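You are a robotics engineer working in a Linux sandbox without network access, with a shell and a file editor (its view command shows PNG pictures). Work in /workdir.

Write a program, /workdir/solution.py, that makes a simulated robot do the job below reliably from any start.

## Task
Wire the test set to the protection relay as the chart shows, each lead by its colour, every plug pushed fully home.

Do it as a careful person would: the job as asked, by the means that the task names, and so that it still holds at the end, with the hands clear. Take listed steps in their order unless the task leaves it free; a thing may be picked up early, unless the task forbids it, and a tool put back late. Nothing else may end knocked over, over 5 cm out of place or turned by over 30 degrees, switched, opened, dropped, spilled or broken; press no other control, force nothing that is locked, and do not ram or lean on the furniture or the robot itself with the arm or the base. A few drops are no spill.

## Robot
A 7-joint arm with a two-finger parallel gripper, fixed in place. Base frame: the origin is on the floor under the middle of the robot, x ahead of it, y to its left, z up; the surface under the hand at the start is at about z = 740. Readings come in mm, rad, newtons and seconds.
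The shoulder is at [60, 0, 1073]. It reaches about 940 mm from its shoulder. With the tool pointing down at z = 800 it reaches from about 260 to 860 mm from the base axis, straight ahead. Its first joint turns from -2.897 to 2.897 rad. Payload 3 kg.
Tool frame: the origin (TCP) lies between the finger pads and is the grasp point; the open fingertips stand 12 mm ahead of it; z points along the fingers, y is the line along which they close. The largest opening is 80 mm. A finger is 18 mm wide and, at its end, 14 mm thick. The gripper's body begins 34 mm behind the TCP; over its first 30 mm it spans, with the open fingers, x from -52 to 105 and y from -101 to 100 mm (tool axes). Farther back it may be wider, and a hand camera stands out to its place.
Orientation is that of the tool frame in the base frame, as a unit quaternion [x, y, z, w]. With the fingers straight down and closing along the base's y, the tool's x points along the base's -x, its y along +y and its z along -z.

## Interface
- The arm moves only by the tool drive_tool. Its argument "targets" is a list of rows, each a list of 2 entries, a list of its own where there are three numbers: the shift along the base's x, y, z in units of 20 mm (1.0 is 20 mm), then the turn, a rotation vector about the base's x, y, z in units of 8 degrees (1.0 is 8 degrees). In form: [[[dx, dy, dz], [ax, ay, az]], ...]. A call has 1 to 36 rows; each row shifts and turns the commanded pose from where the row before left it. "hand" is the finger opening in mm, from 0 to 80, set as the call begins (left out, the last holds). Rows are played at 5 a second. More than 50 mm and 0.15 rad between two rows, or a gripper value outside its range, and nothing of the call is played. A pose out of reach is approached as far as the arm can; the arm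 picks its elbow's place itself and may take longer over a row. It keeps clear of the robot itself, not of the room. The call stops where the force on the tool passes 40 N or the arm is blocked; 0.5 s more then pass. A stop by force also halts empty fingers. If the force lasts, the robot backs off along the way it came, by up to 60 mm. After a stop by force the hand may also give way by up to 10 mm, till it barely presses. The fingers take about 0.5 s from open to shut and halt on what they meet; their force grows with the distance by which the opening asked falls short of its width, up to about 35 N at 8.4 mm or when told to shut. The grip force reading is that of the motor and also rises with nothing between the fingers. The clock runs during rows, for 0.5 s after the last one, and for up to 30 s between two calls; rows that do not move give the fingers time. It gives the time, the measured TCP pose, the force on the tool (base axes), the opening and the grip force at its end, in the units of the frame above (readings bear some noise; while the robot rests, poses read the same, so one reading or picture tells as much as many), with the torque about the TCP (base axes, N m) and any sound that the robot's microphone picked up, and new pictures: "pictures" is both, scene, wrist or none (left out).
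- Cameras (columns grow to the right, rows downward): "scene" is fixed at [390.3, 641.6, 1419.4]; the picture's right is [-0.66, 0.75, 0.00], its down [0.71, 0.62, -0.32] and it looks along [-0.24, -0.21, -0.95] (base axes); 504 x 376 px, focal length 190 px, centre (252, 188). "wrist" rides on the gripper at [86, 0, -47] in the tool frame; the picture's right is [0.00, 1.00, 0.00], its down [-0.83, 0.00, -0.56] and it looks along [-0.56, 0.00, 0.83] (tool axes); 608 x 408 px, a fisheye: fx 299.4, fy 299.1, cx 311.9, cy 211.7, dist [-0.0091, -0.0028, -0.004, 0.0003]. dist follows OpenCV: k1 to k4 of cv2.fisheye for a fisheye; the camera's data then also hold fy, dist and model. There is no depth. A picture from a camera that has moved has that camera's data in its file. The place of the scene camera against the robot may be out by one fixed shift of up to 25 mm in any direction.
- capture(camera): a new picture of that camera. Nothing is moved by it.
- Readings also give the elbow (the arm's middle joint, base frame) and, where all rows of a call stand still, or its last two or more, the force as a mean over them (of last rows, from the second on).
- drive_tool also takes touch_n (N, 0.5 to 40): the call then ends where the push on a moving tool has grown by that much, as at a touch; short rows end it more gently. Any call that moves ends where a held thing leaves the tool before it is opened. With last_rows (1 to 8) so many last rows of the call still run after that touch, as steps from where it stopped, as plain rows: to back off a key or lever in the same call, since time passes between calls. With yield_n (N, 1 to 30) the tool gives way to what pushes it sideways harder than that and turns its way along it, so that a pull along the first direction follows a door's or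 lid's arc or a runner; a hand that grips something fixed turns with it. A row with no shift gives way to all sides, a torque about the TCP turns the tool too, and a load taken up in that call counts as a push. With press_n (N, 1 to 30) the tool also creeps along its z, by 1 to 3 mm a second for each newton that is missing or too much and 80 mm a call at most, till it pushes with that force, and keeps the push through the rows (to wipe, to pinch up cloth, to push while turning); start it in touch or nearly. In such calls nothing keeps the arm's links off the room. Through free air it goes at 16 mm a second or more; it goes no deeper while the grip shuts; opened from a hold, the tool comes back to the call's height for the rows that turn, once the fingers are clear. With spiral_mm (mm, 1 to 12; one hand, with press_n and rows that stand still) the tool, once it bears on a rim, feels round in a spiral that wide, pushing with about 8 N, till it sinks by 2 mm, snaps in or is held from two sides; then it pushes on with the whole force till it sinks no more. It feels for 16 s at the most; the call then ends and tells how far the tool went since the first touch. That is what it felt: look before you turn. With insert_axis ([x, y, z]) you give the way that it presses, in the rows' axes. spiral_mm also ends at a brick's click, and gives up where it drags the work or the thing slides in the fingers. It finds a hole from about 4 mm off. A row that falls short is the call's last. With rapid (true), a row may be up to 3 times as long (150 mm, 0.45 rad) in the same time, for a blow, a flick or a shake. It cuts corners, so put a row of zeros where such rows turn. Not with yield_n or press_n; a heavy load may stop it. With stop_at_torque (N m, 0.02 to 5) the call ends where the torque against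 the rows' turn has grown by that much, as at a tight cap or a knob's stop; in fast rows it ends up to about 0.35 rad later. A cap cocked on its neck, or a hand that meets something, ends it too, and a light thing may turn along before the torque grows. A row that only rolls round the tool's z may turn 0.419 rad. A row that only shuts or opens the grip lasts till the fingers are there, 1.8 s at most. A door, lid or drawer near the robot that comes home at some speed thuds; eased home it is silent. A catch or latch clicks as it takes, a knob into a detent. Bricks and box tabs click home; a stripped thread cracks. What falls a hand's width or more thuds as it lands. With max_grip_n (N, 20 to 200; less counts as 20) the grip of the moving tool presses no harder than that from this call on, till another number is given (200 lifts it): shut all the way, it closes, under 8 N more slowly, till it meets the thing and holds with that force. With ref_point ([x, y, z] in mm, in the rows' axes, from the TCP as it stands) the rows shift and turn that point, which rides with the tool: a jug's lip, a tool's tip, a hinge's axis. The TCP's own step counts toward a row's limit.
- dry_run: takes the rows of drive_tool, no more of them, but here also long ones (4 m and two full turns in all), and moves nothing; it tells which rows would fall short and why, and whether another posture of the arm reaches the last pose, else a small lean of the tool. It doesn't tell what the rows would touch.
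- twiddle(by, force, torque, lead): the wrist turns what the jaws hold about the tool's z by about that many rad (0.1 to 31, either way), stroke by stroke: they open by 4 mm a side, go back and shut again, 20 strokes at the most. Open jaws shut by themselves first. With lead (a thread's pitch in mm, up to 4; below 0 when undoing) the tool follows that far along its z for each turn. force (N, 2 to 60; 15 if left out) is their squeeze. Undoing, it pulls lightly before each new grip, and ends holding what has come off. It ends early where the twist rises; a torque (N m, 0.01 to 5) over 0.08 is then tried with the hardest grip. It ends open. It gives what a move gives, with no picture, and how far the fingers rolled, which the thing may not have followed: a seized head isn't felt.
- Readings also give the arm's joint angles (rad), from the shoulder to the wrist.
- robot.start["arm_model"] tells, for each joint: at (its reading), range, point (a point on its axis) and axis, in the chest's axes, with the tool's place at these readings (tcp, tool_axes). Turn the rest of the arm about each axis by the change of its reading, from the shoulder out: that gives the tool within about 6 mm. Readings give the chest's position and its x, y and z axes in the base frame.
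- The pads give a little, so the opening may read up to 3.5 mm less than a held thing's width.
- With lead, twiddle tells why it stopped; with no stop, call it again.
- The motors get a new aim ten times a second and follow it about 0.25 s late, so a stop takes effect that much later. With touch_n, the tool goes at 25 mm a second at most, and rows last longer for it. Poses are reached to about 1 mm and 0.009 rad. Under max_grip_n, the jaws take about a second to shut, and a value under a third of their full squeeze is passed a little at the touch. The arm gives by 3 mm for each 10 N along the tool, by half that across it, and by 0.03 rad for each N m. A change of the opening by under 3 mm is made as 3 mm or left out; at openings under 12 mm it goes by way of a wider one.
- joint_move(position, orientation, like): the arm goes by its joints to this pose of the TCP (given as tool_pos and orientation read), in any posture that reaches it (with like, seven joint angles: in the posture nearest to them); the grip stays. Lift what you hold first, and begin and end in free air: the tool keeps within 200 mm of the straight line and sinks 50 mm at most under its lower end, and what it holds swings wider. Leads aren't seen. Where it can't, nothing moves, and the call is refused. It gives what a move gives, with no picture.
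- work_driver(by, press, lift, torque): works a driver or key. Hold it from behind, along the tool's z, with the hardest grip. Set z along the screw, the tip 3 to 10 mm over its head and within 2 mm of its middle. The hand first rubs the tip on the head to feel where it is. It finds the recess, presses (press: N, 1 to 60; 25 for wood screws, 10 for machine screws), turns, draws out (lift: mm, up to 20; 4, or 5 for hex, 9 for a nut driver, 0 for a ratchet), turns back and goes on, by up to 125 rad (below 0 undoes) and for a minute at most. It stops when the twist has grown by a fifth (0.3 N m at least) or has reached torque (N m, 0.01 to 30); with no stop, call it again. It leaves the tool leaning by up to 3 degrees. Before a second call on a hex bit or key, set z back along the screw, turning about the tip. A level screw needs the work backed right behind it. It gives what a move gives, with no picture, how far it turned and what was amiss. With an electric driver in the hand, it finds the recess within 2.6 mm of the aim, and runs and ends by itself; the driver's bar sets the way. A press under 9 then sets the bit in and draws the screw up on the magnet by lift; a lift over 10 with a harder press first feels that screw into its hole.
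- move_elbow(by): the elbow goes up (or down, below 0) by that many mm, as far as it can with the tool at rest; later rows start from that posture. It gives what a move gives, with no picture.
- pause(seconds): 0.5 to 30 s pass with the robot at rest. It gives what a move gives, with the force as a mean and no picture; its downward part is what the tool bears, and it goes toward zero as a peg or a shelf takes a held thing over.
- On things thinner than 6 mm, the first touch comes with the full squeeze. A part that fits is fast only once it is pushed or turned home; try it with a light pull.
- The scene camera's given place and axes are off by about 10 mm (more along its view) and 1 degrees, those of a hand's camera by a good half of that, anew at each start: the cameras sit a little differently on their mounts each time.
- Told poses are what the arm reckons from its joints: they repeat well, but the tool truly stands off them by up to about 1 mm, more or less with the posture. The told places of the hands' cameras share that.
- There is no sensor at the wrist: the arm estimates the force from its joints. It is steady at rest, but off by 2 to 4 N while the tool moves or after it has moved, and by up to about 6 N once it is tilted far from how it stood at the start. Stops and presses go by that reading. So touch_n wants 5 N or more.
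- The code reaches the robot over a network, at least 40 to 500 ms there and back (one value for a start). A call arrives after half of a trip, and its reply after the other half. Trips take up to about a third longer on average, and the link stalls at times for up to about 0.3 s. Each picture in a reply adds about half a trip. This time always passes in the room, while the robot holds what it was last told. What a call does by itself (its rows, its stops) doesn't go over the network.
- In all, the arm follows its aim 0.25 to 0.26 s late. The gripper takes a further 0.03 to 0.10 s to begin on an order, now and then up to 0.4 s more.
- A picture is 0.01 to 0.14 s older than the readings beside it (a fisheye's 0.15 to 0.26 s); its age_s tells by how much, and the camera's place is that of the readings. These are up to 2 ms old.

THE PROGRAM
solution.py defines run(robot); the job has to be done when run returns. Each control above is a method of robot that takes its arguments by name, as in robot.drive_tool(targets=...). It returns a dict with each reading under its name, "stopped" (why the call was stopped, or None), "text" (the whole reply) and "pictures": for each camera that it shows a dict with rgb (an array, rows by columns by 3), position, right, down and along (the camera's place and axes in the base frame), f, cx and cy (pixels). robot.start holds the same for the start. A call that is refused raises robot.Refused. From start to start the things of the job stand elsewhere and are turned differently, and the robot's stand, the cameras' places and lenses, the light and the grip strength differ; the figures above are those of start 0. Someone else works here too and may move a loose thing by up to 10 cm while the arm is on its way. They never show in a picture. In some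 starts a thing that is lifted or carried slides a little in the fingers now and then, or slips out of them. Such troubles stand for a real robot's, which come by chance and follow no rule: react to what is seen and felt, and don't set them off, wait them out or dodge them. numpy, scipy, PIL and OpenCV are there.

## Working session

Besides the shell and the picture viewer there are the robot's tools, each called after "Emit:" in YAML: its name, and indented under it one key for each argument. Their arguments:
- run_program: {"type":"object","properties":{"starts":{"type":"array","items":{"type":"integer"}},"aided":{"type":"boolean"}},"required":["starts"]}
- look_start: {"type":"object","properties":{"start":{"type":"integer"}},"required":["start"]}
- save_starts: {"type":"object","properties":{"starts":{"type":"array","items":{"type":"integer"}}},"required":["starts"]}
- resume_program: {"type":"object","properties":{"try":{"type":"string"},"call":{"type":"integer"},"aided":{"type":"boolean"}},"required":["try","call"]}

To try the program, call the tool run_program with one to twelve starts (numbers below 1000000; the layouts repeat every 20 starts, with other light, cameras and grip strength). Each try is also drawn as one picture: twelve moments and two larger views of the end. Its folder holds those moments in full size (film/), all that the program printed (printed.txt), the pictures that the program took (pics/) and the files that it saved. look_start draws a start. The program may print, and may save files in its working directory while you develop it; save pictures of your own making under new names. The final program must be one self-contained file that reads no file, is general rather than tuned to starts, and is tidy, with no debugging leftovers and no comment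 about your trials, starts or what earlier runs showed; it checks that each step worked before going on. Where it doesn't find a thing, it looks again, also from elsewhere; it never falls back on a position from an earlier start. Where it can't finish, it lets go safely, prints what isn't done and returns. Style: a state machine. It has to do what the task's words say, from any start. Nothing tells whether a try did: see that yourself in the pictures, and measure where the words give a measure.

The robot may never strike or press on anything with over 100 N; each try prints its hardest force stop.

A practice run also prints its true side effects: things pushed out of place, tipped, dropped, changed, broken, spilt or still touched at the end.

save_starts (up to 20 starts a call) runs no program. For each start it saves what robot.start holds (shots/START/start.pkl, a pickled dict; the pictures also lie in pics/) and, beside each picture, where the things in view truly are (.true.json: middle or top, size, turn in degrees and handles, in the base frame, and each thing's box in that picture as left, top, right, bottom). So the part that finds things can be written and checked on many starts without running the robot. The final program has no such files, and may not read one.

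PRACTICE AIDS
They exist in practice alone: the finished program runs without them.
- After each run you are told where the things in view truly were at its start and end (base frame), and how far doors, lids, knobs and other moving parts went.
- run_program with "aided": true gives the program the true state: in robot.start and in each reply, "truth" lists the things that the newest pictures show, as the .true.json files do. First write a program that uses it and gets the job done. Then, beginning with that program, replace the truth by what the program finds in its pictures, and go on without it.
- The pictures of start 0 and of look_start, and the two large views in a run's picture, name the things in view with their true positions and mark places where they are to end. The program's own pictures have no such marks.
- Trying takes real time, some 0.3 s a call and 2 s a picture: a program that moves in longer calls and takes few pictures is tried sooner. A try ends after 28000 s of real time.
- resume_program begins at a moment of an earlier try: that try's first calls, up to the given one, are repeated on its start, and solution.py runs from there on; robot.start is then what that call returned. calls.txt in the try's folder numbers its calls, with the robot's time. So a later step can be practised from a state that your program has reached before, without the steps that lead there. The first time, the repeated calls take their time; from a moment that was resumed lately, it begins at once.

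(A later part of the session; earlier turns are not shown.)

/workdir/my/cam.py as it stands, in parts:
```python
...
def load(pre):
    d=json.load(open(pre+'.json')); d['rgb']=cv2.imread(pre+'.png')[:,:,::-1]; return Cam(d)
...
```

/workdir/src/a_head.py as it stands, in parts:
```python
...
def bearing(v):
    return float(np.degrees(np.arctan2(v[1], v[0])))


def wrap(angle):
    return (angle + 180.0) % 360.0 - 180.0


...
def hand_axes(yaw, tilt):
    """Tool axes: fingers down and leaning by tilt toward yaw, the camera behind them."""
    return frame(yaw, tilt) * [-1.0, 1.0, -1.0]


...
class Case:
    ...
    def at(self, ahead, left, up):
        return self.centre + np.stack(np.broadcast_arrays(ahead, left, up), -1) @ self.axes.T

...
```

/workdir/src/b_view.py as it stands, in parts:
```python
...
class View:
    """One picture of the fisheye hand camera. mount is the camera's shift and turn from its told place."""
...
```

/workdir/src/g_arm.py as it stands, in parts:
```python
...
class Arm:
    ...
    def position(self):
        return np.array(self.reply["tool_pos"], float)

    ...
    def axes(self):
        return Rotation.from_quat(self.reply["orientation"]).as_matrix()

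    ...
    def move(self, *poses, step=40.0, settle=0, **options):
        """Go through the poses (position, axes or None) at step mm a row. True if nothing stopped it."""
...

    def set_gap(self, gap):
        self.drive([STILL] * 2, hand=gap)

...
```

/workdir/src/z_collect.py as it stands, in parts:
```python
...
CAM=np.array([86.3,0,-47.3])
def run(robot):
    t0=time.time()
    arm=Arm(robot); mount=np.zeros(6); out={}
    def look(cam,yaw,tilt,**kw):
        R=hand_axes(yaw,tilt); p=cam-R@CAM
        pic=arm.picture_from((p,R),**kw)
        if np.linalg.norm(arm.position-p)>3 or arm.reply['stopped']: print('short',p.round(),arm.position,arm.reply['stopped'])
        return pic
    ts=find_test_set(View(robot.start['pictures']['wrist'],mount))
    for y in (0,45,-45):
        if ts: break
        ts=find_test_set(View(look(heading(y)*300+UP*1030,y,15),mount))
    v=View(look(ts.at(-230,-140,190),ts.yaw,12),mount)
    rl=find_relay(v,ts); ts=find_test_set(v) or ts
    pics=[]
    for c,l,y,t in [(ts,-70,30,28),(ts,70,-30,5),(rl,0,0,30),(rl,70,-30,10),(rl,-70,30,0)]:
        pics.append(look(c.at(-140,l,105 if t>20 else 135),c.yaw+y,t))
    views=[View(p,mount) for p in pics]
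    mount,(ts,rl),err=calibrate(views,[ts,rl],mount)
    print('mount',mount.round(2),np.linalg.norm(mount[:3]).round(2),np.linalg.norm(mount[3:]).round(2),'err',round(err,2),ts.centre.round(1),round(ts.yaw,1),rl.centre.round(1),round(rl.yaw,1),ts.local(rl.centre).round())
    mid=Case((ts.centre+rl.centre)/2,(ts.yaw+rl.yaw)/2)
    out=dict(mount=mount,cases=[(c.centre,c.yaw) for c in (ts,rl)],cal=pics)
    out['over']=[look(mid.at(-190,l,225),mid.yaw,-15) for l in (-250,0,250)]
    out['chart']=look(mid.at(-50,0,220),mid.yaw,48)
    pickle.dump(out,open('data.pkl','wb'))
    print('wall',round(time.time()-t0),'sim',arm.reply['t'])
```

Emit:
run_program:
  starts: [0,2,4,6]

```text
start 0: the program ran to its end; ended at 26 s after 10 calls; force stops 0; side effects: none; picture: runs/006_start0/film.png
truly, at the start (base frame, mm): red test lead middle [370.0, 311.0, 743.0]; red plug middle [491.0, 388.0, 746.0], turned -66.0 degrees; red plug middle [509.0, 347.0, 746.0], turned -66.0 degrees; yellow test lead middle [183.0, 701.0, 742.0]; yellow plug middle [308.0, 773.0, 746.0], turned -69.0 degrees; yellow plug middle [324.0, 731.0, 746.0], turned -69.0 degrees; blue test lead middle [476.0, 198.0, 743.0]; blue plug middle [561.0, 314.0, 746.0], turned -45.0 degrees; blue plug middle [592.0, 282.0, 746.0], turned -45.0 degrees; black test lead middle [281.0, 416.0, 743.0]; black plug middle [335.0, 555.0, 746.0], turned -31.0 degrees; black plug middle [371.0, 520.0, 746.0], turned -24.0 degrees; green test lead middle [560.0, 73.0, 743.0]; green plug middle [587.0, 214.0, 746.0], turned -20.0 degrees; green plug middle [629.0, 199.0, 746.0], turned -20.0 degrees; white test lead middle [328.0, 382.0, 743.0]
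truly, at the end (base frame, mm): red test lead middle [370.0, 311.0, 743.0]; yellow test lead middle [183.0, 701.0, 742.0]; yellow plug middle [308.0, 773.0, 746.0], turned -69.0 degrees; yellow plug middle [324.0, 731.0, 746.0], turned -69.0 degrees; blue test lead middle [476.0, 198.0, 743.0]; black test lead middle [281.0, 416.0, 743.0]; black plug middle [335.0, 555.0, 746.0], turned -31.0 degrees; black plug middle [371.0, 520.0, 746.0], turned -24.0 degrees; white test lead middle [328.0, 382.0, 743.0]; white plug middle [420.0, 491.0, 746.0], turned -45.0 degrees; white plug middle [450.0, 458.0, 746.0], turned -48.0 degrees; test set middle [475.0, 628.0, 785.0], turned -43.0 degrees; protection relay middle [682.0, 428.0, 785.0], turned -45.0 degrees; hook-up chart middle [678.0, 701.0, 882.0], turned -37.0 degrees
mount [ 3.2  -0.39 -1.68 -0.05  0.17 -0.38] 3.64 0.42 err 0.27 [422.8 573.8 784.5] 46.8 [628.4 375.  784.5] 45.1 [  -4. -286.    0.]
wall 38 sim 25.8

start 2: the program ran to its end; ended at 26 s after 10 calls; force stops 0; side effects: none; picture: runs/006_start2/film.png
truly, at the start (base frame, mm): red test lead middle [109.0, -413.0, 743.0]; red plug middle [230.0, -491.0, 746.0], turned -132.0 degrees; red plug middle [199.0, -525.0, 746.0], turned -132.0 degrees; yellow test lead middle [423.0, -151.0, 743.0]; yellow plug middle [473.0, -286.0, 746.0], turned -169.0 degrees; yellow plug middle [429.0, -295.0, 746.0], turned -169.0 degrees; blue test lead middle [36.0, -501.0, 743.0]; blue plug middle [165.0, -575.0, 746.0], turned -126.0 degrees; blue plug middle [136.0, -592.0, 746.0], turned -122.0 degrees; black test lead middle [272.0, -245.0, 743.0]; black plug middle [369.0, -350.0, 746.0], turned -146.0 degrees; black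 plug middle [332.0, -375.0, 746.0], turned -146.0 degrees; green test lead middle [4.0, -531.0, 743.0]; green plug middle [111.0, -644.0, 746.0], turned -140.0 degrees; green plug middle [58.0, -649.0, 746.0], turned -136.0 degrees; white test lead middle [200.0, -310.0, 743.0]
truly, at the end (base frame, mm): red test lead middle [109.0, -413.0, 743.0]; red plug middle [230.0, -491.0, 746.0], turned -132.0 degrees; red plug middle [199.0, -525.0, 746.0], turned -132.0 degrees; yellow test lead middle [423.0, -151.0, 743.0]; yellow plug middle [429.0, -295.0, 746.0], turned -169.0 degrees; blue test lead middle [36.0, -501.0, 743.0]; blue plug middle [165.0, -575.0, 746.0], turned -126.0 degrees; blue plug middle [136.0, -592.0, 746.0], turned -122.0 degrees; black test lead middle [272.0, -245.0, 743.0]; black plug middle [369.0, -350.0, 746.0], turned -146.0 degrees; black plug middle [332.0, -375.0, 746.0], turned -146.0 degrees; green test lead middle [4.0, -531.0, 743.0]; green plug middle [111.0, -644.0, 746.0], turned -140.0 degrees; green plug middle [58.0, -649.0, 746.0], turned -136.0 degrees; white test lead middle [200.0, -310.0, 743.0]; white plug middle [310.0, -403.0, 746.0], turned -139.0 degrees
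mount [ 0.34  4.68 -6.11  0.1   0.59  0.41] 7.7 0.72 err 0.12 [ 419.  -420.   784.5] -44.9 [ 230.6 -635.2  784.5] -43.0 [  19. -285.    0.]
wall 37 sim 26.2

start 4: the program ran to its end; ended at 33 s after 12 calls; force stops 0; side effects: none; picture: runs/006_start4/film.png
truly, at the start (base frame, mm): red test lead middle [414.0, 318.0, 743.0]; red plug middle [552.0, 362.0, 746.0], turned -78.0 degrees; red plug middle [555.0, 325.0, 746.0], turned -77.0 degrees; yellow test lead middle [200.0, 488.0, 743.0]; blue test lead middle [484.0, 170.0, 743.0]; blue plug middle [594.0, 261.0, 746.0], turned -59.0 degrees; blue plug middle [617.0, 223.0, 746.0], turned -59.0 degrees; black test lead middle [300.0, 413.0, 743.0]; black plug middle [371.0, 538.0, 746.0], turned -38.0 degrees; black plug middle [406.0, 510.0, 746.0], turned -38.0 degrees; green test lead middle [547.0, 54.0, 743.0]; green plug middle [634.0, 169.0, 746.0], turned -46.0 degrees; green plug middle [665.0, 137.0, 746.0], turned -46.0 degrees; white test lead middle [387.0, 352.0, 745.0]; white plug middle [454.0, 471.0, 746.0], turned -41.0 degrees; white plug middle [499.0, 450.0, 746.0], turned -43.0 degrees
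truly, at the end (base frame, mm): red test lead middle [414.0, 318.0, 743.0]; red plug middle [552.0, 362.0, 746.0], turned -78.0 degrees; red plug middle [555.0, 325.0, 746.0], turned -77.0 degrees; yellow test lead middle [200.0, 488.0, 743.0]; blue test lead middle [484.0, 170.0, 743.0]; blue plug middle [594.0, 261.0, 746.0], turned -59.0 degrees; blue plug middle [617.0, 223.0, 746.0], turned -59.0 degrees; black test lead middle [300.0, 413.0, 743.0]; green test lead middle [547.0, 54.0, 743.0]; green plug middle [634.0, 169.0, 746.0], turned -46.0 degrees; green plug middle [665.0, 137.0, 746.0], turned -46.0 degrees; white test lead middle [387.0, 352.0, 745.0]; test set middle [526.0, 595.0, 785.0], turned -45.0 degrees; protection relay middle [723.0, 387.0, 785.0], turned -48.0 degrees; hook-up chart middle [723.0, 666.0, 882.0], turned -53.0 degrees
short [414. 512. 880.] [427.  502.4 882.4] None
mount [ 3.65  0.21 -6.15  0.1  -0.22  0.27] 7.16 0.36 err 0.25 [472.4 542.5 785. ] 44.7 [667.8 337.2 785. ] 42.2 [  -6. -283.    0.]
short [312. 539. 942.] [417.6 428.2 942.3] None
wall 44 sim 32.6

start 6: the program ran to its end; ended at 34 s after 12 calls; force stops 0; side effects: none; picture: runs/006_start6/film.png
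truly, at the start (base frame, mm): red test lead middle [358.0, 177.0, 743.0]; red plug middle [450.0, 279.0, 746.0], turned -51.0 degrees; red plug middle [482.0, 256.0, 746.0], turned -54.0 degrees; yellow test lead middle [195.0, 458.0, 743.0]; yellow plug middle [293.0, 564.0, 746.0], turned -52.0 degrees; yellow plug middle [321.0, 528.0, 746.0], turned -52.0 degrees; blue test lead middle [458.0, 90.0, 745.0]; blue plug middle [496.0, 218.0, 746.0], turned -33.0 degrees; blue plug middle [553.0, 209.0, 747.0], turned -41.0 degrees; black test lead middle [266.0, 315.0, 743.0]; black plug middle [349.0, 432.0, 746.0], turned -44.0 degrees; black plug middle [381.0, 400.0, 746.0], turned -44.0 degrees; green test lead middle [481.0, 104.0, 743.0]; green plug middle [606.0, 173.0, 746.0], turned -71.0 degrees; green plug middle [622.0, 131.0, 746.0], turned -71.0 degrees; white test lead middle [370.0, 268.0, 744.0]
truly, at the end (base frame, mm): red test lead middle [358.0, 177.0, 743.0]; red plug middle [450.0, 279.0, 746.0], turned -51.0 degrees; red plug middle [482.0, 256.0, 746.0], turned -54.0 degrees; yellow test lead middle [195.0, 458.0, 743.0]; yellow plug middle [293.0, 564.0, 746.0], turned -52.0 degrees; yellow plug middle [321.0, 528.0, 746.0], turned -52.0 degrees; blue test lead middle [458.0, 90.0, 745.0]; blue plug middle [496.0, 218.0, 746.0], turned -33.0 degrees; blue plug middle [553.0, 209.0, 747.0], turned -41.0 degrees; black test lead middle [266.0, 315.0, 743.0]; black plug middle [349.0, 432.0, 746.0], turned -44.0 degrees; black plug middle [381.0, 400.0, 746.0], turned -44.0 degrees; green test lead middle [481.0, 104.0, 743.0]; green plug middle [606.0, 173.0, 746.0], turned -71.0 degrees; green plug middle [622.0, 131.0, 746.0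], turned -71.0 degrees; white test lead middle [370.0, 268.0, 744.0]
mount [ 4.41  2.14 -4.61  0.55 -0.15 -0.07] 6.73 0.57 err 0.2 [430.6 502.6 782.6] 45.0 [628.5 311.6 782.6] 44.9 [   5. -275.    0.]
short [269. 500. 940.] [333.4 435.9 939.7] None
wall 47 sim 33.4
```

```bash
cd /workdir/src; sed -i "s/print('short',p.round(),arm.position,arm.reply\['stopped'\])/print('short',p.round(),arm.reply['text'])/" z_collect.py; cat a_head.py b_view.py c_cases.py g_arm.py z_collect.py > ../solution.py; cat ../runs/006_start4/calls.txt
```

```text
1 1.7 s drive_tool
2 6.6 s drive_tool
3 9.2 s drive_tool
4 11.6 s drive_tool
5 13.9 s drive_tool
6 16.9 s drive_tool
7 19.3 s drive_tool
8 22.6 s drive_tool
9 25.2 s drive_tool
10 27.9 s drive_tool
11 29.5 s drive_tool
12 32.6 s drive_tool
```

Emit:
run_program:
  starts: [4]

```text
start 4: the program ran to its end; ended at 34 s after 12 calls; force stops 0; side effects: none; picture: runs/007_start4/film.png
truly, at the start (base frame, mm): red test lead middle [414.0, 318.0, 743.0]; red plug middle [552.0, 362.0, 746.0], turned -78.0 degrees; red plug middle [555.0, 325.0, 746.0], turned -77.0 degrees; yellow test lead middle [200.0, 488.0, 743.0]; blue test lead middle [484.0, 170.0, 743.0]; blue plug middle [594.0, 261.0, 746.0], turned -59.0 degrees; blue plug middle [617.0, 223.0, 746.0], turned -59.0 degrees; black test lead middle [300.0, 413.0, 743.0]; black plug middle [371.0, 538.0, 746.0], turned -38.0 degrees; black plug middle [406.0, 510.0, 746.0], turned -38.0 degrees; green test lead middle [547.0, 54.0, 743.0]; green plug middle [634.0, 169.0, 746.0], turned -46.0 degrees; green plug middle [665.0, 137.0, 746.0], turned -46.0 degrees; white test lead middle [387.0, 352.0, 745.0]; white plug middle [454.0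, 471.0, 746.0], turned -41.0 degrees; white plug middle [499.0, 450.0, 746.0], turned -43.0 degrees
truly, at the end (base frame, mm): red test lead middle [414.0, 318.0, 743.0]; red plug middle [552.0, 362.0, 746.0], turned -78.0 degrees; red plug middle [555.0, 325.0, 746.0], turned -77.0 degrees; yellow test lead middle [200.0, 488.0, 743.0]; blue test lead middle [484.0, 170.0, 743.0]; blue plug middle [594.0, 261.0, 746.0], turned -59.0 degrees; blue plug middle [617.0, 223.0, 746.0], turned -59.0 degrees; black test lead middle [300.0, 413.0, 743.0]; green test lead middle [547.0, 54.0, 743.0]; green plug middle [634.0, 169.0, 746.0], turned -46.0 degrees; green plug middle [665.0, 137.0, 746.0], turned -46.0 degrees; white test lead middle [387.0, 352.0, 745.0]; test set middle [526.0, 595.0, 785.0], turned -45.0 degrees; protection relay middle [723.0, 387.0, 785.0], turned -48.0 degrees; hook-up chart middle [723.0, 666.0, 882.0], turned -53.0 degrees
short [414. 511. 880.] t: 14.0
tool_pos: [426.9, 501.6, 882.7]
orientation: [-0.295, 0.949, 0.056, 0.097]
contact_force: [1.7, 0.9, -0.7]
ft_torque: [-0.16, 0.0, -0.05]
finger_gap: 80.0
grasp_force: 0.0
joint angles: [2.855, -1.58, -1.567, 2.007, -1.754, 1.438, 1.129]
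elbow: [385.9, -10.0, 1070.9]
out of reach, approached as far as the arm can: row 7 (row 7: joint 1 at its end (1 is at the shoulder); short by 5.0 mm and 0.122 rad)
joints allow a turn about the tool's z of: [0.873, -4.712]
chest position: [0.0, 0.1, 1073.0]
chest axes: [[1.0, 0.0, 0.0], [0.0, 1.0, 0.0], [0.0, 0.0, 1.0]]
mount [ 4.24  0.6  -6.42  0.21 -0.27  0.3 ] 7.71 0.46 err 0.51 [471.9 543.6 785.2] 44.7 [667.1 337.5 785.2] 42.2 [  -6. -284.    0.]
short [311. 540. 942.] t: 30.2
tool_pos: [417.9, 427.4, 942.0]
orientation: [-0.367, 0.921, -0.049, -0.122]
contact_force: [1.2, 0.2, -1.0]
ft_torque: [0.08, 0.04, 0.03]
finger_gap: 80.0
grasp_force: 0.1
joint angles: [2.857, -1.239, -1.59, 1.855, -1.07, 1.649, 0.791]
elbow: [370.1, -5.1, 1174.0]
out of reach, approached as far as the arm can: row 3 (row 3: joint 1 at its end (1 is at the shoulder); short by 12.0 mm and 0.0 rad)
joints allow a turn about the tool's z of: [1.222, -4.363]
chest position: [0.0, 0.1, 1073.0]
chest axes: [[1.0, 0.0, 0.0], [0.0, 1.0, 0.0], [0.0, 0.0, 1.0]]
wall 48 sim 34.1
```

View /workdir/runs/006_start4/film.png

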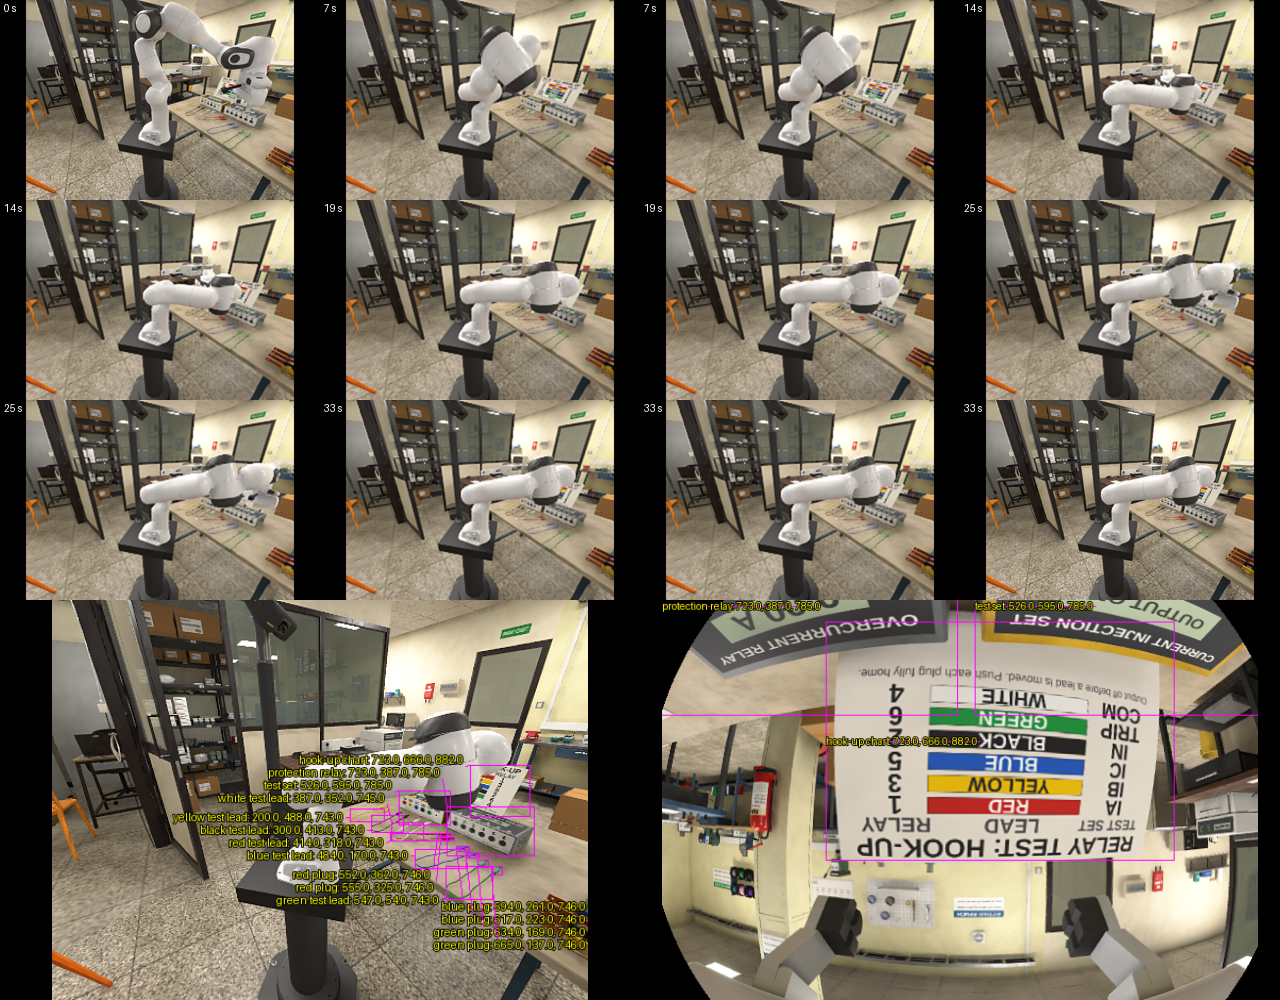

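```bash
cd /workdir/src; python3 - <<'E'
s=open('g_arm.py').read()
s=s.replace('''    def set_gap(self''','''    def swing_to(self, position, axes):
        """Go by the joints, in free air, into the posture with the elbow up."""
        turn = np.radians(bearing(position))
        roll = np.radians(-wrap(bearing(axes[:, 1]) - 90 - bearing(position)))
        try:
            self.reply = self.robot.joint_move(position=position.tolist(), like=[turn, 0.3, 0.0, 2.1, 0.0, 0.7, roll],
                                               orientation=Rotation.from_matrix(axes).as_quat().tolist())
        except self.robot.Refused:
            self.move((position, axes))

    def elbow_astray(self):
        joints = self.reply["joint angles"]
        return abs(joints[2]) > 0.7 or abs(wrap(np.degrees(joints[0]) - bearing(self.position))) > 40

    def set_gap(self''')
open('g_arm.py','w').write(s)
s=open('z_collect.py').read()
s=s.replace("    v=View(look(ts.at(-230,-140,190),ts.yaw,12),mount)","    R=hand_axes(ts.yaw,12); arm.swing_to(ts.at(-230,-140,190)-R@CAM,R)\n    v=View(look(ts.at(-230,-140,190),ts.yaw,12),mount)")
s=s.replace("        return pic","        Q.append(arm.reply['joint angles'][2])\n        return pic").replace("out={}","out={}; Q=[]").replace("'sim',arm.reply['t'])","'sim',arm.reply['t'],np.round(Q,1).tolist())")
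s=s.replace("arm.reply['text'])","arm.position,arm.reply['joint angles'])")
open('z_collect.py','w').write(s)
E
cat a_head.py b_view.py c_cases.py g_arm.py z_collect.py > ../solution.py
```

```text
(no output)
```

Emit:
run_program:
  starts: [4,6,7,9,12,13,17,18]

```text
start 4: the program ran to its end; ended at 37 s after 13 calls; force stops 0; side effects: none; picture: runs/008_start4/film.png
truly, at the start (base frame, mm): red test lead middle [414.0, 318.0, 743.0]; red plug middle [552.0, 362.0, 746.0], turned -78.0 degrees; red plug middle [555.0, 325.0, 746.0], turned -77.0 degrees; yellow test lead middle [200.0, 488.0, 743.0]; blue test lead middle [484.0, 170.0, 743.0]; blue plug middle [594.0, 261.0, 746.0], turned -59.0 degrees; blue plug middle [617.0, 223.0, 746.0], turned -59.0 degrees; black test lead middle [300.0, 413.0, 743.0]; black plug middle [371.0, 538.0, 746.0], turned -38.0 degrees; black plug middle [406.0, 510.0, 746.0], turned -38.0 degrees; green test lead middle [547.0, 54.0, 743.0]; green plug middle [634.0, 169.0, 746.0], turned -46.0 degrees; green plug middle [665.0, 137.0, 746.0], turned -46.0 degrees; white test lead middle [387.0, 352.0, 745.0]; white plug middle [454.0, 471.0, 746.0], turned -41.0 degrees; white plug middle [499.0, 450.0, 746.0], turned -43.0 degrees
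truly, at the end (base frame, mm): red test lead middle [414.0, 318.0, 743.0]; red plug middle [552.0, 362.0, 746.0], turned -78.0 degrees; red plug middle [555.0, 325.0, 746.0], turned -77.0 degrees; yellow test lead middle [200.0, 488.0, 743.0]; blue test lead middle [484.0, 170.0, 743.0]; blue plug middle [594.0, 261.0, 746.0], turned -59.0 degrees; blue plug middle [617.0, 223.0, 746.0], turned -59.0 degrees; black test lead middle [300.0, 413.0, 743.0]; green test lead middle [547.0, 54.0, 743.0]; green plug middle [634.0, 169.0, 746.0], turned -46.0 degrees; green plug middle [665.0, 137.0, 746.0], turned -46.0 degrees; white test lead middle [387.0, 352.0, 745.0]; protection relay middle [723.0, 387.0, 785.0], turned -48.0 degrees; test set middle [526.0, 595.0, 785.0], turned -45.0 degrees; hook-up chart middle [723.0, 666.0, 882.0], turned -53.0 degrees
mount [ 3.95  1.02 -6.04  0.19 -0.34  0.2 ] 7.29 0.44 err 0.34 [472.6 542.4 785.5] 44.6 [667.7 337.5 785.5] 42.5 [  -5. -283.    0.]
wall 51 sim 36.4 [0.0, -1.0, -0.2, 0.3, -0.5, 0.1, -0.5, -0.3, -0.4, -0.3, -0.2, 0.1]

start 6: the program ran to its end; ended at 37 s after 13 calls; force stops 0; side effects: none; picture: runs/008_start6/film.png
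truly, at the start (base frame, mm): red test lead middle [358.0, 177.0, 743.0]; red plug middle [450.0, 279.0, 746.0], turned -51.0 degrees; red plug middle [482.0, 256.0, 746.0], turned -54.0 degrees; yellow test lead middle [195.0, 458.0, 743.0]; yellow plug middle [293.0, 564.0, 746.0], turned -52.0 degrees; yellow plug middle [321.0, 528.0, 746.0], turned -52.0 degrees; blue test lead middle [458.0, 90.0, 745.0]; blue plug middle [496.0, 218.0, 746.0], turned -33.0 degrees; blue plug middle [553.0, 209.0, 747.0], turned -41.0 degrees; black test lead middle [266.0, 315.0, 743.0]; black plug middle [349.0, 432.0, 746.0], turned -44.0 degrees; black plug middle [381.0, 400.0, 746.0], turned -44.0 degrees; green test lead middle [481.0, 104.0, 743.0]; green plug middle [606.0, 173.0, 746.0], turned -71.0 degrees; green plug middle [622.0, 131.0, 746.0], turned -71.0 degrees; white test lead middle [370.0, 268.0, 744.0]
truly, at the end (base frame, mm): red test lead middle [358.0, 177.0, 743.0]; red plug middle [450.0, 279.0, 746.0], turned -51.0 degrees; red plug middle [482.0, 256.0, 746.0], turned -54.0 degrees; yellow test lead middle [195.0, 458.0, 743.0]; yellow plug middle [293.0, 564.0, 746.0], turned -52.0 degrees; yellow plug middle [321.0, 528.0, 746.0], turned -52.0 degrees; blue test lead middle [458.0, 90.0, 745.0]; blue plug middle [496.0, 218.0, 746.0], turned -33.0 degrees; blue plug middle [553.0, 209.0, 747.0], turned -41.0 degrees; black test lead middle [266.0, 315.0, 743.0]; black plug middle [349.0, 432.0, 746.0], turned -44.0 degrees; black plug middle [381.0, 400.0, 746.0], turned -44.0 degrees; green test lead middle [481.0, 104.0, 743.0]; green plug middle [606.0, 173.0, 746.0], turned -71.0 degrees; green plug middle [622.0, 131.0, 746.0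], turned -71.0 degrees; white test lead middle [370.0, 268.0, 744.0]
mount [ 3.18  1.89 -5.56  0.26 -0.06 -0.17] 6.68 0.32 err 0.2 [431.5 501.4 784.8] 45.0 [629.7 310.8 784.8] 44.9 [   6. -275.    0.]
wall 49 sim 36.4 [0.0, -1.0, 0.0, 0.5, -0.5, 0.4, -0.4, -0.2, -0.4, -0.3, -0.1, 0.4]

start 7: the program ran to its end; ended at 34 s after 11 calls; force stops 0; side effects: none; picture: runs/008_start7/film.png
truly, at the start (base frame, mm): red test lead middle [357.0, -74.0, 743.0]; red plug middle [498.0, -48.0, 746.0], turned -89.0 degrees; red plug middle [499.0, -93.0, 746.0], turned -89.0 degrees; yellow test lead middle [385.0, 268.0, 743.0]; yellow plug middle [528.0, 275.0, 746.0], turned -96.0 degrees; yellow plug middle [523.0, 230.0, 746.0], turned -96.0 degrees; blue test lead middle [358.0, -180.0, 743.0]; blue plug middle [501.0, -168.0, 746.0], turned -94.0 degrees; blue plug middle [498.0, -212.0, 746.0], turned -94.0 degrees; black test lead middle [399.0, 35.0, 744.0]; black plug middle [515.0, 123.0, 746.0], turned -61.0 degrees; black plug middle [526.0, 92.0, 746.0], turned -51.0 degrees; green test lead middle [321.0, -332.0, 743.0]; green plug middle [451.0, -272.0, 746.0], turned -74.0 degrees; green plug middle [463.0, -315.0, 746.0], turned -74.0 degrees; white test lead middle [407.0, 5.0, 743.0]
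truly, at the end (base frame, mm): red test lead middle [357.0, -74.0, 743.0]; red plug middle [498.0, -48.0, 746.0], turned -89.0 degrees; red plug middle [499.0, -93.0, 746.0], turned -89.0 degrees; yellow test lead middle [385.0, 268.0, 743.0]; yellow plug middle [528.0, 275.0, 746.0], turned -96.0 degrees; yellow plug middle [523.0, 230.0, 746.0], turned -96.0 degrees; blue test lead middle [358.0, -180.0, 743.0]; blue plug middle [501.0, -168.0, 746.0], turned -94.0 degrees; blue plug middle [498.0, -212.0, 746.0], turned -94.0 degrees; black test lead middle [399.0, 35.0, 744.0]; black plug middle [515.0, 123.0, 746.0], turned -61.0 degrees; black plug middle [526.0, 92.0, 746.0], turned -51.0 degrees; green test lead middle [321.0, -332.0, 743.0]; green plug middle [451.0, -272.0, 746.0], turned -74.0 degrees; green plug middle [463.0, -315.0, 746.0], turned -74.0 degrees; white test lead middle [407.0, 5.0, 743.0]
mount [ 1.58e+00  1.11e+00  1.06e+01  3.00e-02 -1.00e-02 -3.20e-01] 10.78 0.32 err 0.15 [608.5 100.4 786.5] -0.1 [ 608.6 -179.1  786.5] -0.1 [   0. -279.    0.]
wall 44 sim 33.9 [0.5, 0.7, -0.5, 0.5, -0.4, -0.2, -0.4, -0.2, 0.1, -1.3]

start 9: the program ran to its end; ended at 25 s after 11 calls; force stops 0; side effects: none; picture: runs/008_start9/film.png
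truly, at the start (base frame, mm): red test lead middle [446.0, 302.0, 743.0]; red plug middle [549.0, 393.0, 746.0], turned -60.0 degrees; red plug middle [581.0, 364.0, 746.0], turned -57.0 degrees; yellow test lead middle [340.0, 573.0, 744.0]; yellow plug middle [354.0, 714.0, 746.0], turned -17.0 degrees; yellow plug middle [399.0, 705.0, 746.0], turned -15.0 degrees; blue test lead middle [582.0, 132.0, 744.0]; blue plug middle [602.0, 274.0, 746.0], turned -16.0 degrees; blue plug middle [643.0, 261.0, 746.0], turned -22.0 degrees; black test lead middle [305.0, 491.0, 743.0]; black plug middle [440.0, 532.0, 747.0], turned -84.0 degrees; black plug middle [450.0, 490.0, 746.0], turned -80.0 degrees; green test lead middle [601.0, 104.0, 744.0]; green plug middle [696.0, 207.0, 746.0], turned -49.0 degrees; green plug middle [726.0, 179.0, 746.0], turned -51.0 degrees; white test lead middle [416.0, 357.0, 743.0]
truly, at the end (base frame, mm): red test lead middle [446.0, 302.0, 743.0]; red plug middle [549.0, 393.0, 746.0], turned -60.0 degrees; red plug middle [581.0, 364.0, 746.0], turned -57.0 degrees; yellow test lead middle [340.0, 573.0, 744.0]; yellow plug middle [354.0, 714.0, 746.0], turned -17.0 degrees; yellow plug middle [399.0, 705.0, 746.0], turned -15.0 degrees; blue test lead middle [582.0, 132.0, 744.0]; blue plug middle [602.0, 274.0, 746.0], turned -16.0 degrees; blue plug middle [643.0, 261.0, 746.0], turned -22.0 degrees; black test lead middle [305.0, 491.0, 743.0]; black plug middle [440.0, 532.0, 747.0], turned -84.0 degrees; black plug middle [450.0, 490.0, 746.0], turned -80.0 degrees; white test lead middle [416.0, 357.0, 743.0]; white plug middle [503.0, 478.0, 746.0], turned -44.0 degrees; white plug middle [526.0, 440.0, 746.0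], turned -44.0 degrees; test set middle [555.0, 626.0, 785.0], turned -45.0 degrees
mount [-0.64 -1.57  0.17  0.41  0.65  0.29] 1.71 0.82 err 0.23 [501.5 573.6 783. ] 44.9 [698.5 381.5 783. ] 41.5 [   4. -275.    0.]
wall 36 sim 25.3 [-0.1, 0.3, -0.3, 0.1, -0.3, -0.1, -0.3, -0.2, -0.1, 0.0]

start 12: the program ran to its end; ended at 25 s after 11 calls; force stops 0; side effects: none; picture: runs/008_start12/film.png
truly, at the start (base frame, mm): red test lead middle [108.0, -388.0, 743.0]; red plug middle [222.0, -471.0, 746.0], turned -136.0 degrees; red plug middle [196.0, -505.0, 746.0], turned -135.0 degrees; yellow test lead middle [300.0, -229.0, 745.0]; yellow plug middle [442.0, -235.0, 746.0], turned -104.0 degrees; yellow plug middle [436.0, -280.0, 747.0], turned -102.0 degrees; blue test lead middle [32.0, -505.0, 743.0]; blue plug middle [164.0, -560.0, 746.0], turned -122.0 degrees; blue plug middle [141.0, -598.0, 746.0], turned -122.0 degrees; black test lead middle [315.0, -222.0, 743.0]; black plug middle [405.0, -334.0, 746.0], turned -149.0 degrees; black plug middle [366.0, -356.0, 746.0], turned -146.0 degrees; green test lead middle [-70.0, -632.0, 743.0]; green plug middle [73.0, -648.0, 746.0], turned -105.0 degrees; green plug middle [61.0, -691.0, 746.0], turned -105.0 degrees; white test lead middle [188.0, -382.0, 743.0]
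truly, at the end (base frame, mm): red test lead middle [108.0, -388.0, 743.0]; red plug middle [222.0, -471.0, 746.0], turned -136.0 degrees; red plug middle [196.0, -505.0, 746.0], turned -135.0 degrees; yellow test lead middle [300.0, -229.0, 745.0]; yellow plug middle [442.0, -235.0, 746.0], turned -104.0 degrees; yellow plug middle [436.0, -280.0, 747.0], turned -102.0 degrees; blue test lead middle [32.0, -505.0, 743.0]; blue plug middle [164.0, -560.0, 746.0], turned -122.0 degrees; blue plug middle [141.0, -598.0, 746.0], turned -122.0 degrees; black test lead middle [315.0, -222.0, 743.0]; black plug middle [405.0, -334.0, 746.0], turned -149.0 degrees; black plug middle [366.0, -356.0, 746.0], turned -146.0 degrees; green test lead middle [-70.0, -632.0, 743.0]; green plug middle [73.0, -648.0, 746.0], turned -105.0 degrees; green plug middle [61.0, -691.0, 746.0], turned -105.0 degrees; white test lead middle [188.0, -382.0, 743.0]
mount [-3.47  1.68  5.33 -0.23 -0.    0.21] 6.58 0.31 err 0.17 [ 430.6 -430.   786.1] -46.9 [ 233.1 -630.1  786.1] -45.0 [  11. -281.    0.]
wall 37 sim 25.4 [0.3, 0.5, -0.2, 0.4, -0.2, -0.1, -0.3, -0.2, 0.1, 0.1]

start 13: the program ran to its end; ended at 28 s after 11 calls; force stops 0; side effects: none; picture: runs/008_start13/film.png
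truly, at the start (base frame, mm): red test lead middle [433.0, 227.0, 743.0]; red plug middle [536.0, 318.0, 746.0], turned -56.0 degrees; red plug middle [565.0, 294.0, 746.0], turned -56.0 degrees; yellow test lead middle [298.0, 377.0, 745.0]; yellow plug middle [336.0, 522.0, 746.0], turned -24.0 degrees; yellow plug middle [366.0, 495.0, 746.0], turned -19.0 degrees; blue test lead middle [547.0, 116.0, 743.0]; blue plug middle [600.0, 249.0, 746.0], turned -31.0 degrees; blue plug middle [638.0, 226.0, 746.0], turned -31.0 degrees; black test lead middle [326.0, 352.0, 743.0]; black plug middle [428.0, 456.0, 746.0], turned -53.0 degrees; black plug middle [451.0, 416.0, 746.0], turned -45.0 degrees; green test lead middle [627.0, 52.0, 743.0]; green plug middle [735.0, 146.0, 746.0], turned -40.0 degrees; white test lead middle [410.0, 282.0, 743.0]; white plug middle [494.0, 399.0, 746.0], turned -44.0 degrees
truly, at the end (base frame, mm): red test lead middle [433.0, 227.0, 743.0]; yellow test lead middle [298.0, 377.0, 745.0]; blue test lead middle [547.0, 116.0, 743.0]; black test lead middle [326.0, 352.0, 743.0]; green test lead middle [627.0, 52.0, 743.0]; green plug middle [735.0, 146.0, 746.0], turned -40.0 degrees; white test lead middle [410.0, 282.0, 743.0]; protection relay middle [739.0, 348.0, 785.0], turned -44.0 degrees; test set middle [556.0, 568.0, 785.0], turned -44.0 degrees; hook-up chart middle [793.0, 618.0, 882.0], turned -46.0 degrees
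mount [ 1.04 -6.59 -8.28  0.12  0.2   0.45] 10.63 0.51 err 0.22 [503.2 513.4 785.2] 45.5 [686.8 293.9 785.2] 45.9 [ -28. -285.    0.]
wall 39 sim 27.6 [-0.1, 0.4, -0.4, 0.2, -0.4, -0.2, -0.4, -0.3, -0.1, 0.4]

start 17: the program ran to its end; ended at 33 s after 13 calls; force stops 0; side effects: none; picture: runs/008_start17/film.png
truly, at the start (base frame, mm): red test lead middle [391.0, 305.0, 743.0]; red plug middle [484.0, 415.0, 746.0], turned -49.0 degrees; red plug middle [513.0, 381.0, 746.0], turned -49.0 degrees; yellow test lead middle [209.0, 662.0, 743.0]; blue test lead middle [471.0, 238.0, 743.0]; blue plug middle [548.0, 359.0, 746.0], turned -42.0 degrees; blue plug middle [582.0, 329.0, 746.0], turned -42.0 degrees; black test lead middle [336.0, 463.0, 743.0]; black plug middle [420.0, 578.0, 746.0], turned -45.0 degrees; black plug middle [452.0, 546.0, 746.0], turned -45.0 degrees; green test lead middle [660.0, 149.0, 743.0]; green plug middle [682.0, 291.0, 746.0], turned -18.0 degrees; green plug middle [724.0, 277.0, 746.0], turned -18.0 degrees; white test lead middle [359.0, 386.0, 743.0]; white plug middle [450.0, 497.0, 746.0], turned -48.0 degrees; white plug middle [480.0, 464.0, 746.0], turned -48.0 degrees
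truly, at the end (base frame, mm): red test lead middle [391.0, 305.0, 743.0]; yellow test lead middle [209.0, 662.0, 743.0]; blue test lead middle [471.0, 238.0, 743.0]; blue plug middle [548.0, 359.0, 746.0], turned -42.0 degrees; blue plug middle [582.0, 329.0, 746.0], turned -42.0 degrees; black test lead middle [336.0, 463.0, 743.0]; green test lead middle [660.0, 149.0, 743.0]; green plug middle [682.0, 291.0, 746.0], turned -18.0 degrees; white test lead middle [359.0, 386.0, 743.0]; protection relay middle [717.0, 470.0, 785.0], turned -42.0 degrees; test set middle [518.0, 666.0, 785.0], turned -46.0 degrees; hook-up chart middle [767.0, 715.0, 882.0], turned -40.0 degrees
mount [-0.61  4.22 10.37 -0.03  0.44 -0.83] 11.22 0.94 err 0.28 [465.7 613.8 785.5] 44.2 [667.9 413.6 785.5] 48.0 [   6. -285.    0.]
wall 44 sim 32.6 [-0.0, -0.4, 0.2, 0.4, -0.1, 0.3, -0.1, 0.1, 0.0, 0.1, 0.2, 0.1]

start 18: the program ran to its end; ended at 26 s after 11 calls; force stops 0; side effects: none; picture: runs/008_start18/film.png
truly, at the start (base frame, mm): red test lead middle [420.0, 256.0, 744.0]; red plug middle [553.0, 307.0, 747.0], turned -82.0 degrees; red plug middle [565.0, 255.0, 747.0], turned -75.0 degrees; yellow test lead middle [219.0, 508.0, 743.0]; yellow plug middle [326.0, 604.0, 746.0], turned -57.0 degrees; yellow plug middle [350.0, 566.0, 746.0], turned -57.0 degrees; blue test lead middle [580.0, 111.0, 743.0]; blue plug middle [645.0, 239.0, 746.0], turned -36.0 degrees; blue plug middle [681.0, 212.0, 746.0], turned -36.0 degrees; black test lead middle [325.0, 357.0, 743.0]; black plug middle [413.0, 470.0, 746.0], turned -47.0 degrees; black plug middle [444.0, 437.0, 746.0], turned -47.0 degrees; green test lead middle [656.0, 64.0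, 743.0]; green plug middle [749.0, 173.0, 746.0], turned -49.0 degrees; green plug middle [778.0, 139.0, 746.0], turned -49.0 degrees; white test lead middle [465.0, 233.0, 743.0]
truly, at the end (base frame, mm): red test lead middle [420.0, 256.0, 744.0]; red plug middle [553.0, 307.0, 747.0], turned -82.0 degrees; red plug middle [565.0, 255.0, 747.0], turned -75.0 degrees; yellow test lead middle [219.0, 508.0, 743.0]; yellow plug middle [326.0, 604.0, 746.0], turned -57.0 degrees; yellow plug middle [350.0, 566.0, 746.0], turned -57.0 degrees; blue test lead middle [580.0, 111.0, 743.0]; black test lead middle [325.0, 357.0, 743.0]; black plug middle [413.0, 470.0, 746.0], turned -47.0 degrees; black plug middle [444.0, 437.0, 746.0], turned -47.0 degrees; green test lead middle [656.0, 64.0, 743.0]; white test lead middle [465.0, 233.0, 743.0]; protection relay middle [753.0, 357.0, 785.0], turned -45.0 degrees; test set middle [549.0, 566.0, 785.0], turned -43.0 degrees; hook-up chart middle [743.0, 657.0, 882.0], turned -41.0 degrees
mount [ 1.    6.96  0.5  -0.15  0.15  0.35] 7.05 0.41 err 0.19 [497.9 510.5 785.1] 47.2 [700.1 303.7 785.1] 44.9 [ -14. -289.    0.]
wall 37 sim 26.0 [-0.1, 0.4, -0.4, 0.2, -0.4, -0.2, -0.4, -0.3, -0.1, 0.3]
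```

```bash
cd /workdir/my; cat > lib.py <<'E'
import sys,pickle,time,glob,json,os
for f in sorted(glob.glob('/workdir/src/[a-h]_*.py')):
    exec(compile(open(f).read(),f,'exec'))
def tile(ims,cols,out='/workdir/my/t.png',sc=1):
    ims=[np.clip(i,0,255).astype(np.uint8) for i in ims]
    ims=[cv2.cvtColor(i,cv2.COLOR_GRAY2RGB) if i.ndim==2 else i for i in ims]
    if sc!=1: ims=[cv2.resize(i,None,fx=sc,fy=sc,interpolation=cv2.INTER_CUBIC if sc>1 else cv2.INTER_AREA) for i in ims]
    H=max(i.shape[0] for i in ims);W=max(i.shape[1] for i in ims)
    o=np.zeros(((len(ims)+cols-1)//cols*H,cols*W,3),np.uint8)
    for k,i in enumerate(ims): o[k//cols*H:k//cols*H+i.shape[0],k%cols*W:k%cols*W+i.shape[1]]=i
    cv2.imwrite(out,o[:,:,::-1])
DATA=[f'/workdir/runs/006_start{s}' for s in (0,2)]+sorted(glob.glob('/workdir/runs/008_*'))
def data(d): return pickle.load(open(d+'/data.pkl','rb'))
E
cat > t4.py <<'E'
from lib import *
ims=[]
for k,d in enumerate(DATA[:9]):
    D=data(d); ims.append(D['over'][k%3]['rgb'])
tile(ims,3)
E
rm -f t.png; python3 t4.py
```

```text
(no output)
```

View /workdir/my/t.png

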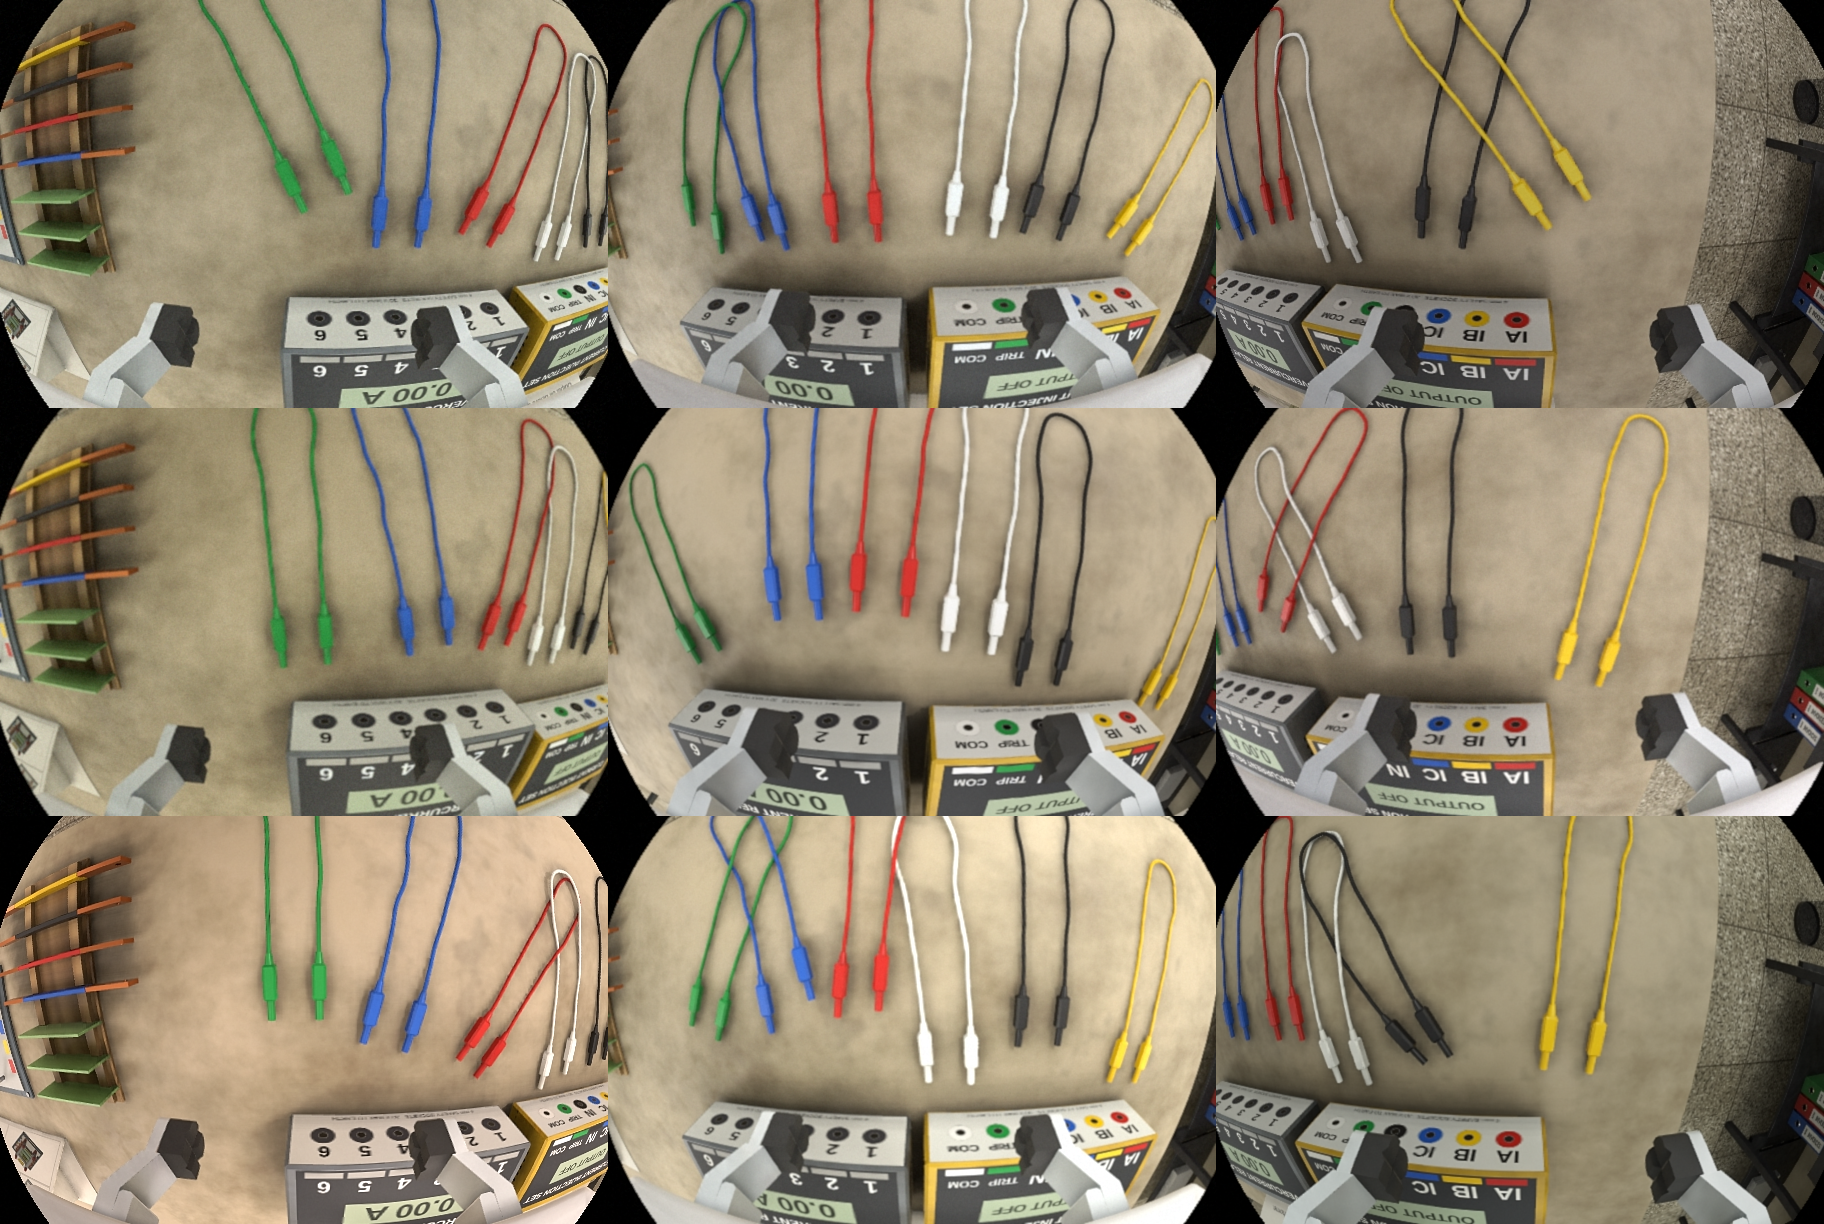

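```bash
cd /workdir/my; cat > t5.py <<'E'
from lib import *
ims=[]
L=pickle.load(open('../runs/005_start1/log.pkl','rb'))
pics=[data(DATA[k])['over'][1] for k in (6,8,4)]+[L[4]['pictures']['wrist']]
for p in pics:
    v=View(p,np.zeros(6))
    l=np.log(cv2.GaussianBlur(v.rgb,(0,0),0.6)+6)
    m=np.zeros(l.shape[:2],bool); m[20:260,100:500]=1
    ref=np.median(l[m],0); d=l-ref
    cool=d[...,2]-d[...,0]; lum=d.mean(-1)
    ims+=[v.rgb,128+cool*400,128+lum*120]
    print(np.exp(ref).round())
tile(ims,3,sc=0.9)
E
rm -f t.png; python3 t5.py
```

```text
[193. 165. 136.]
[157. 145. 121.]
[176. 159. 134.]
[129. 112.  85.]
```

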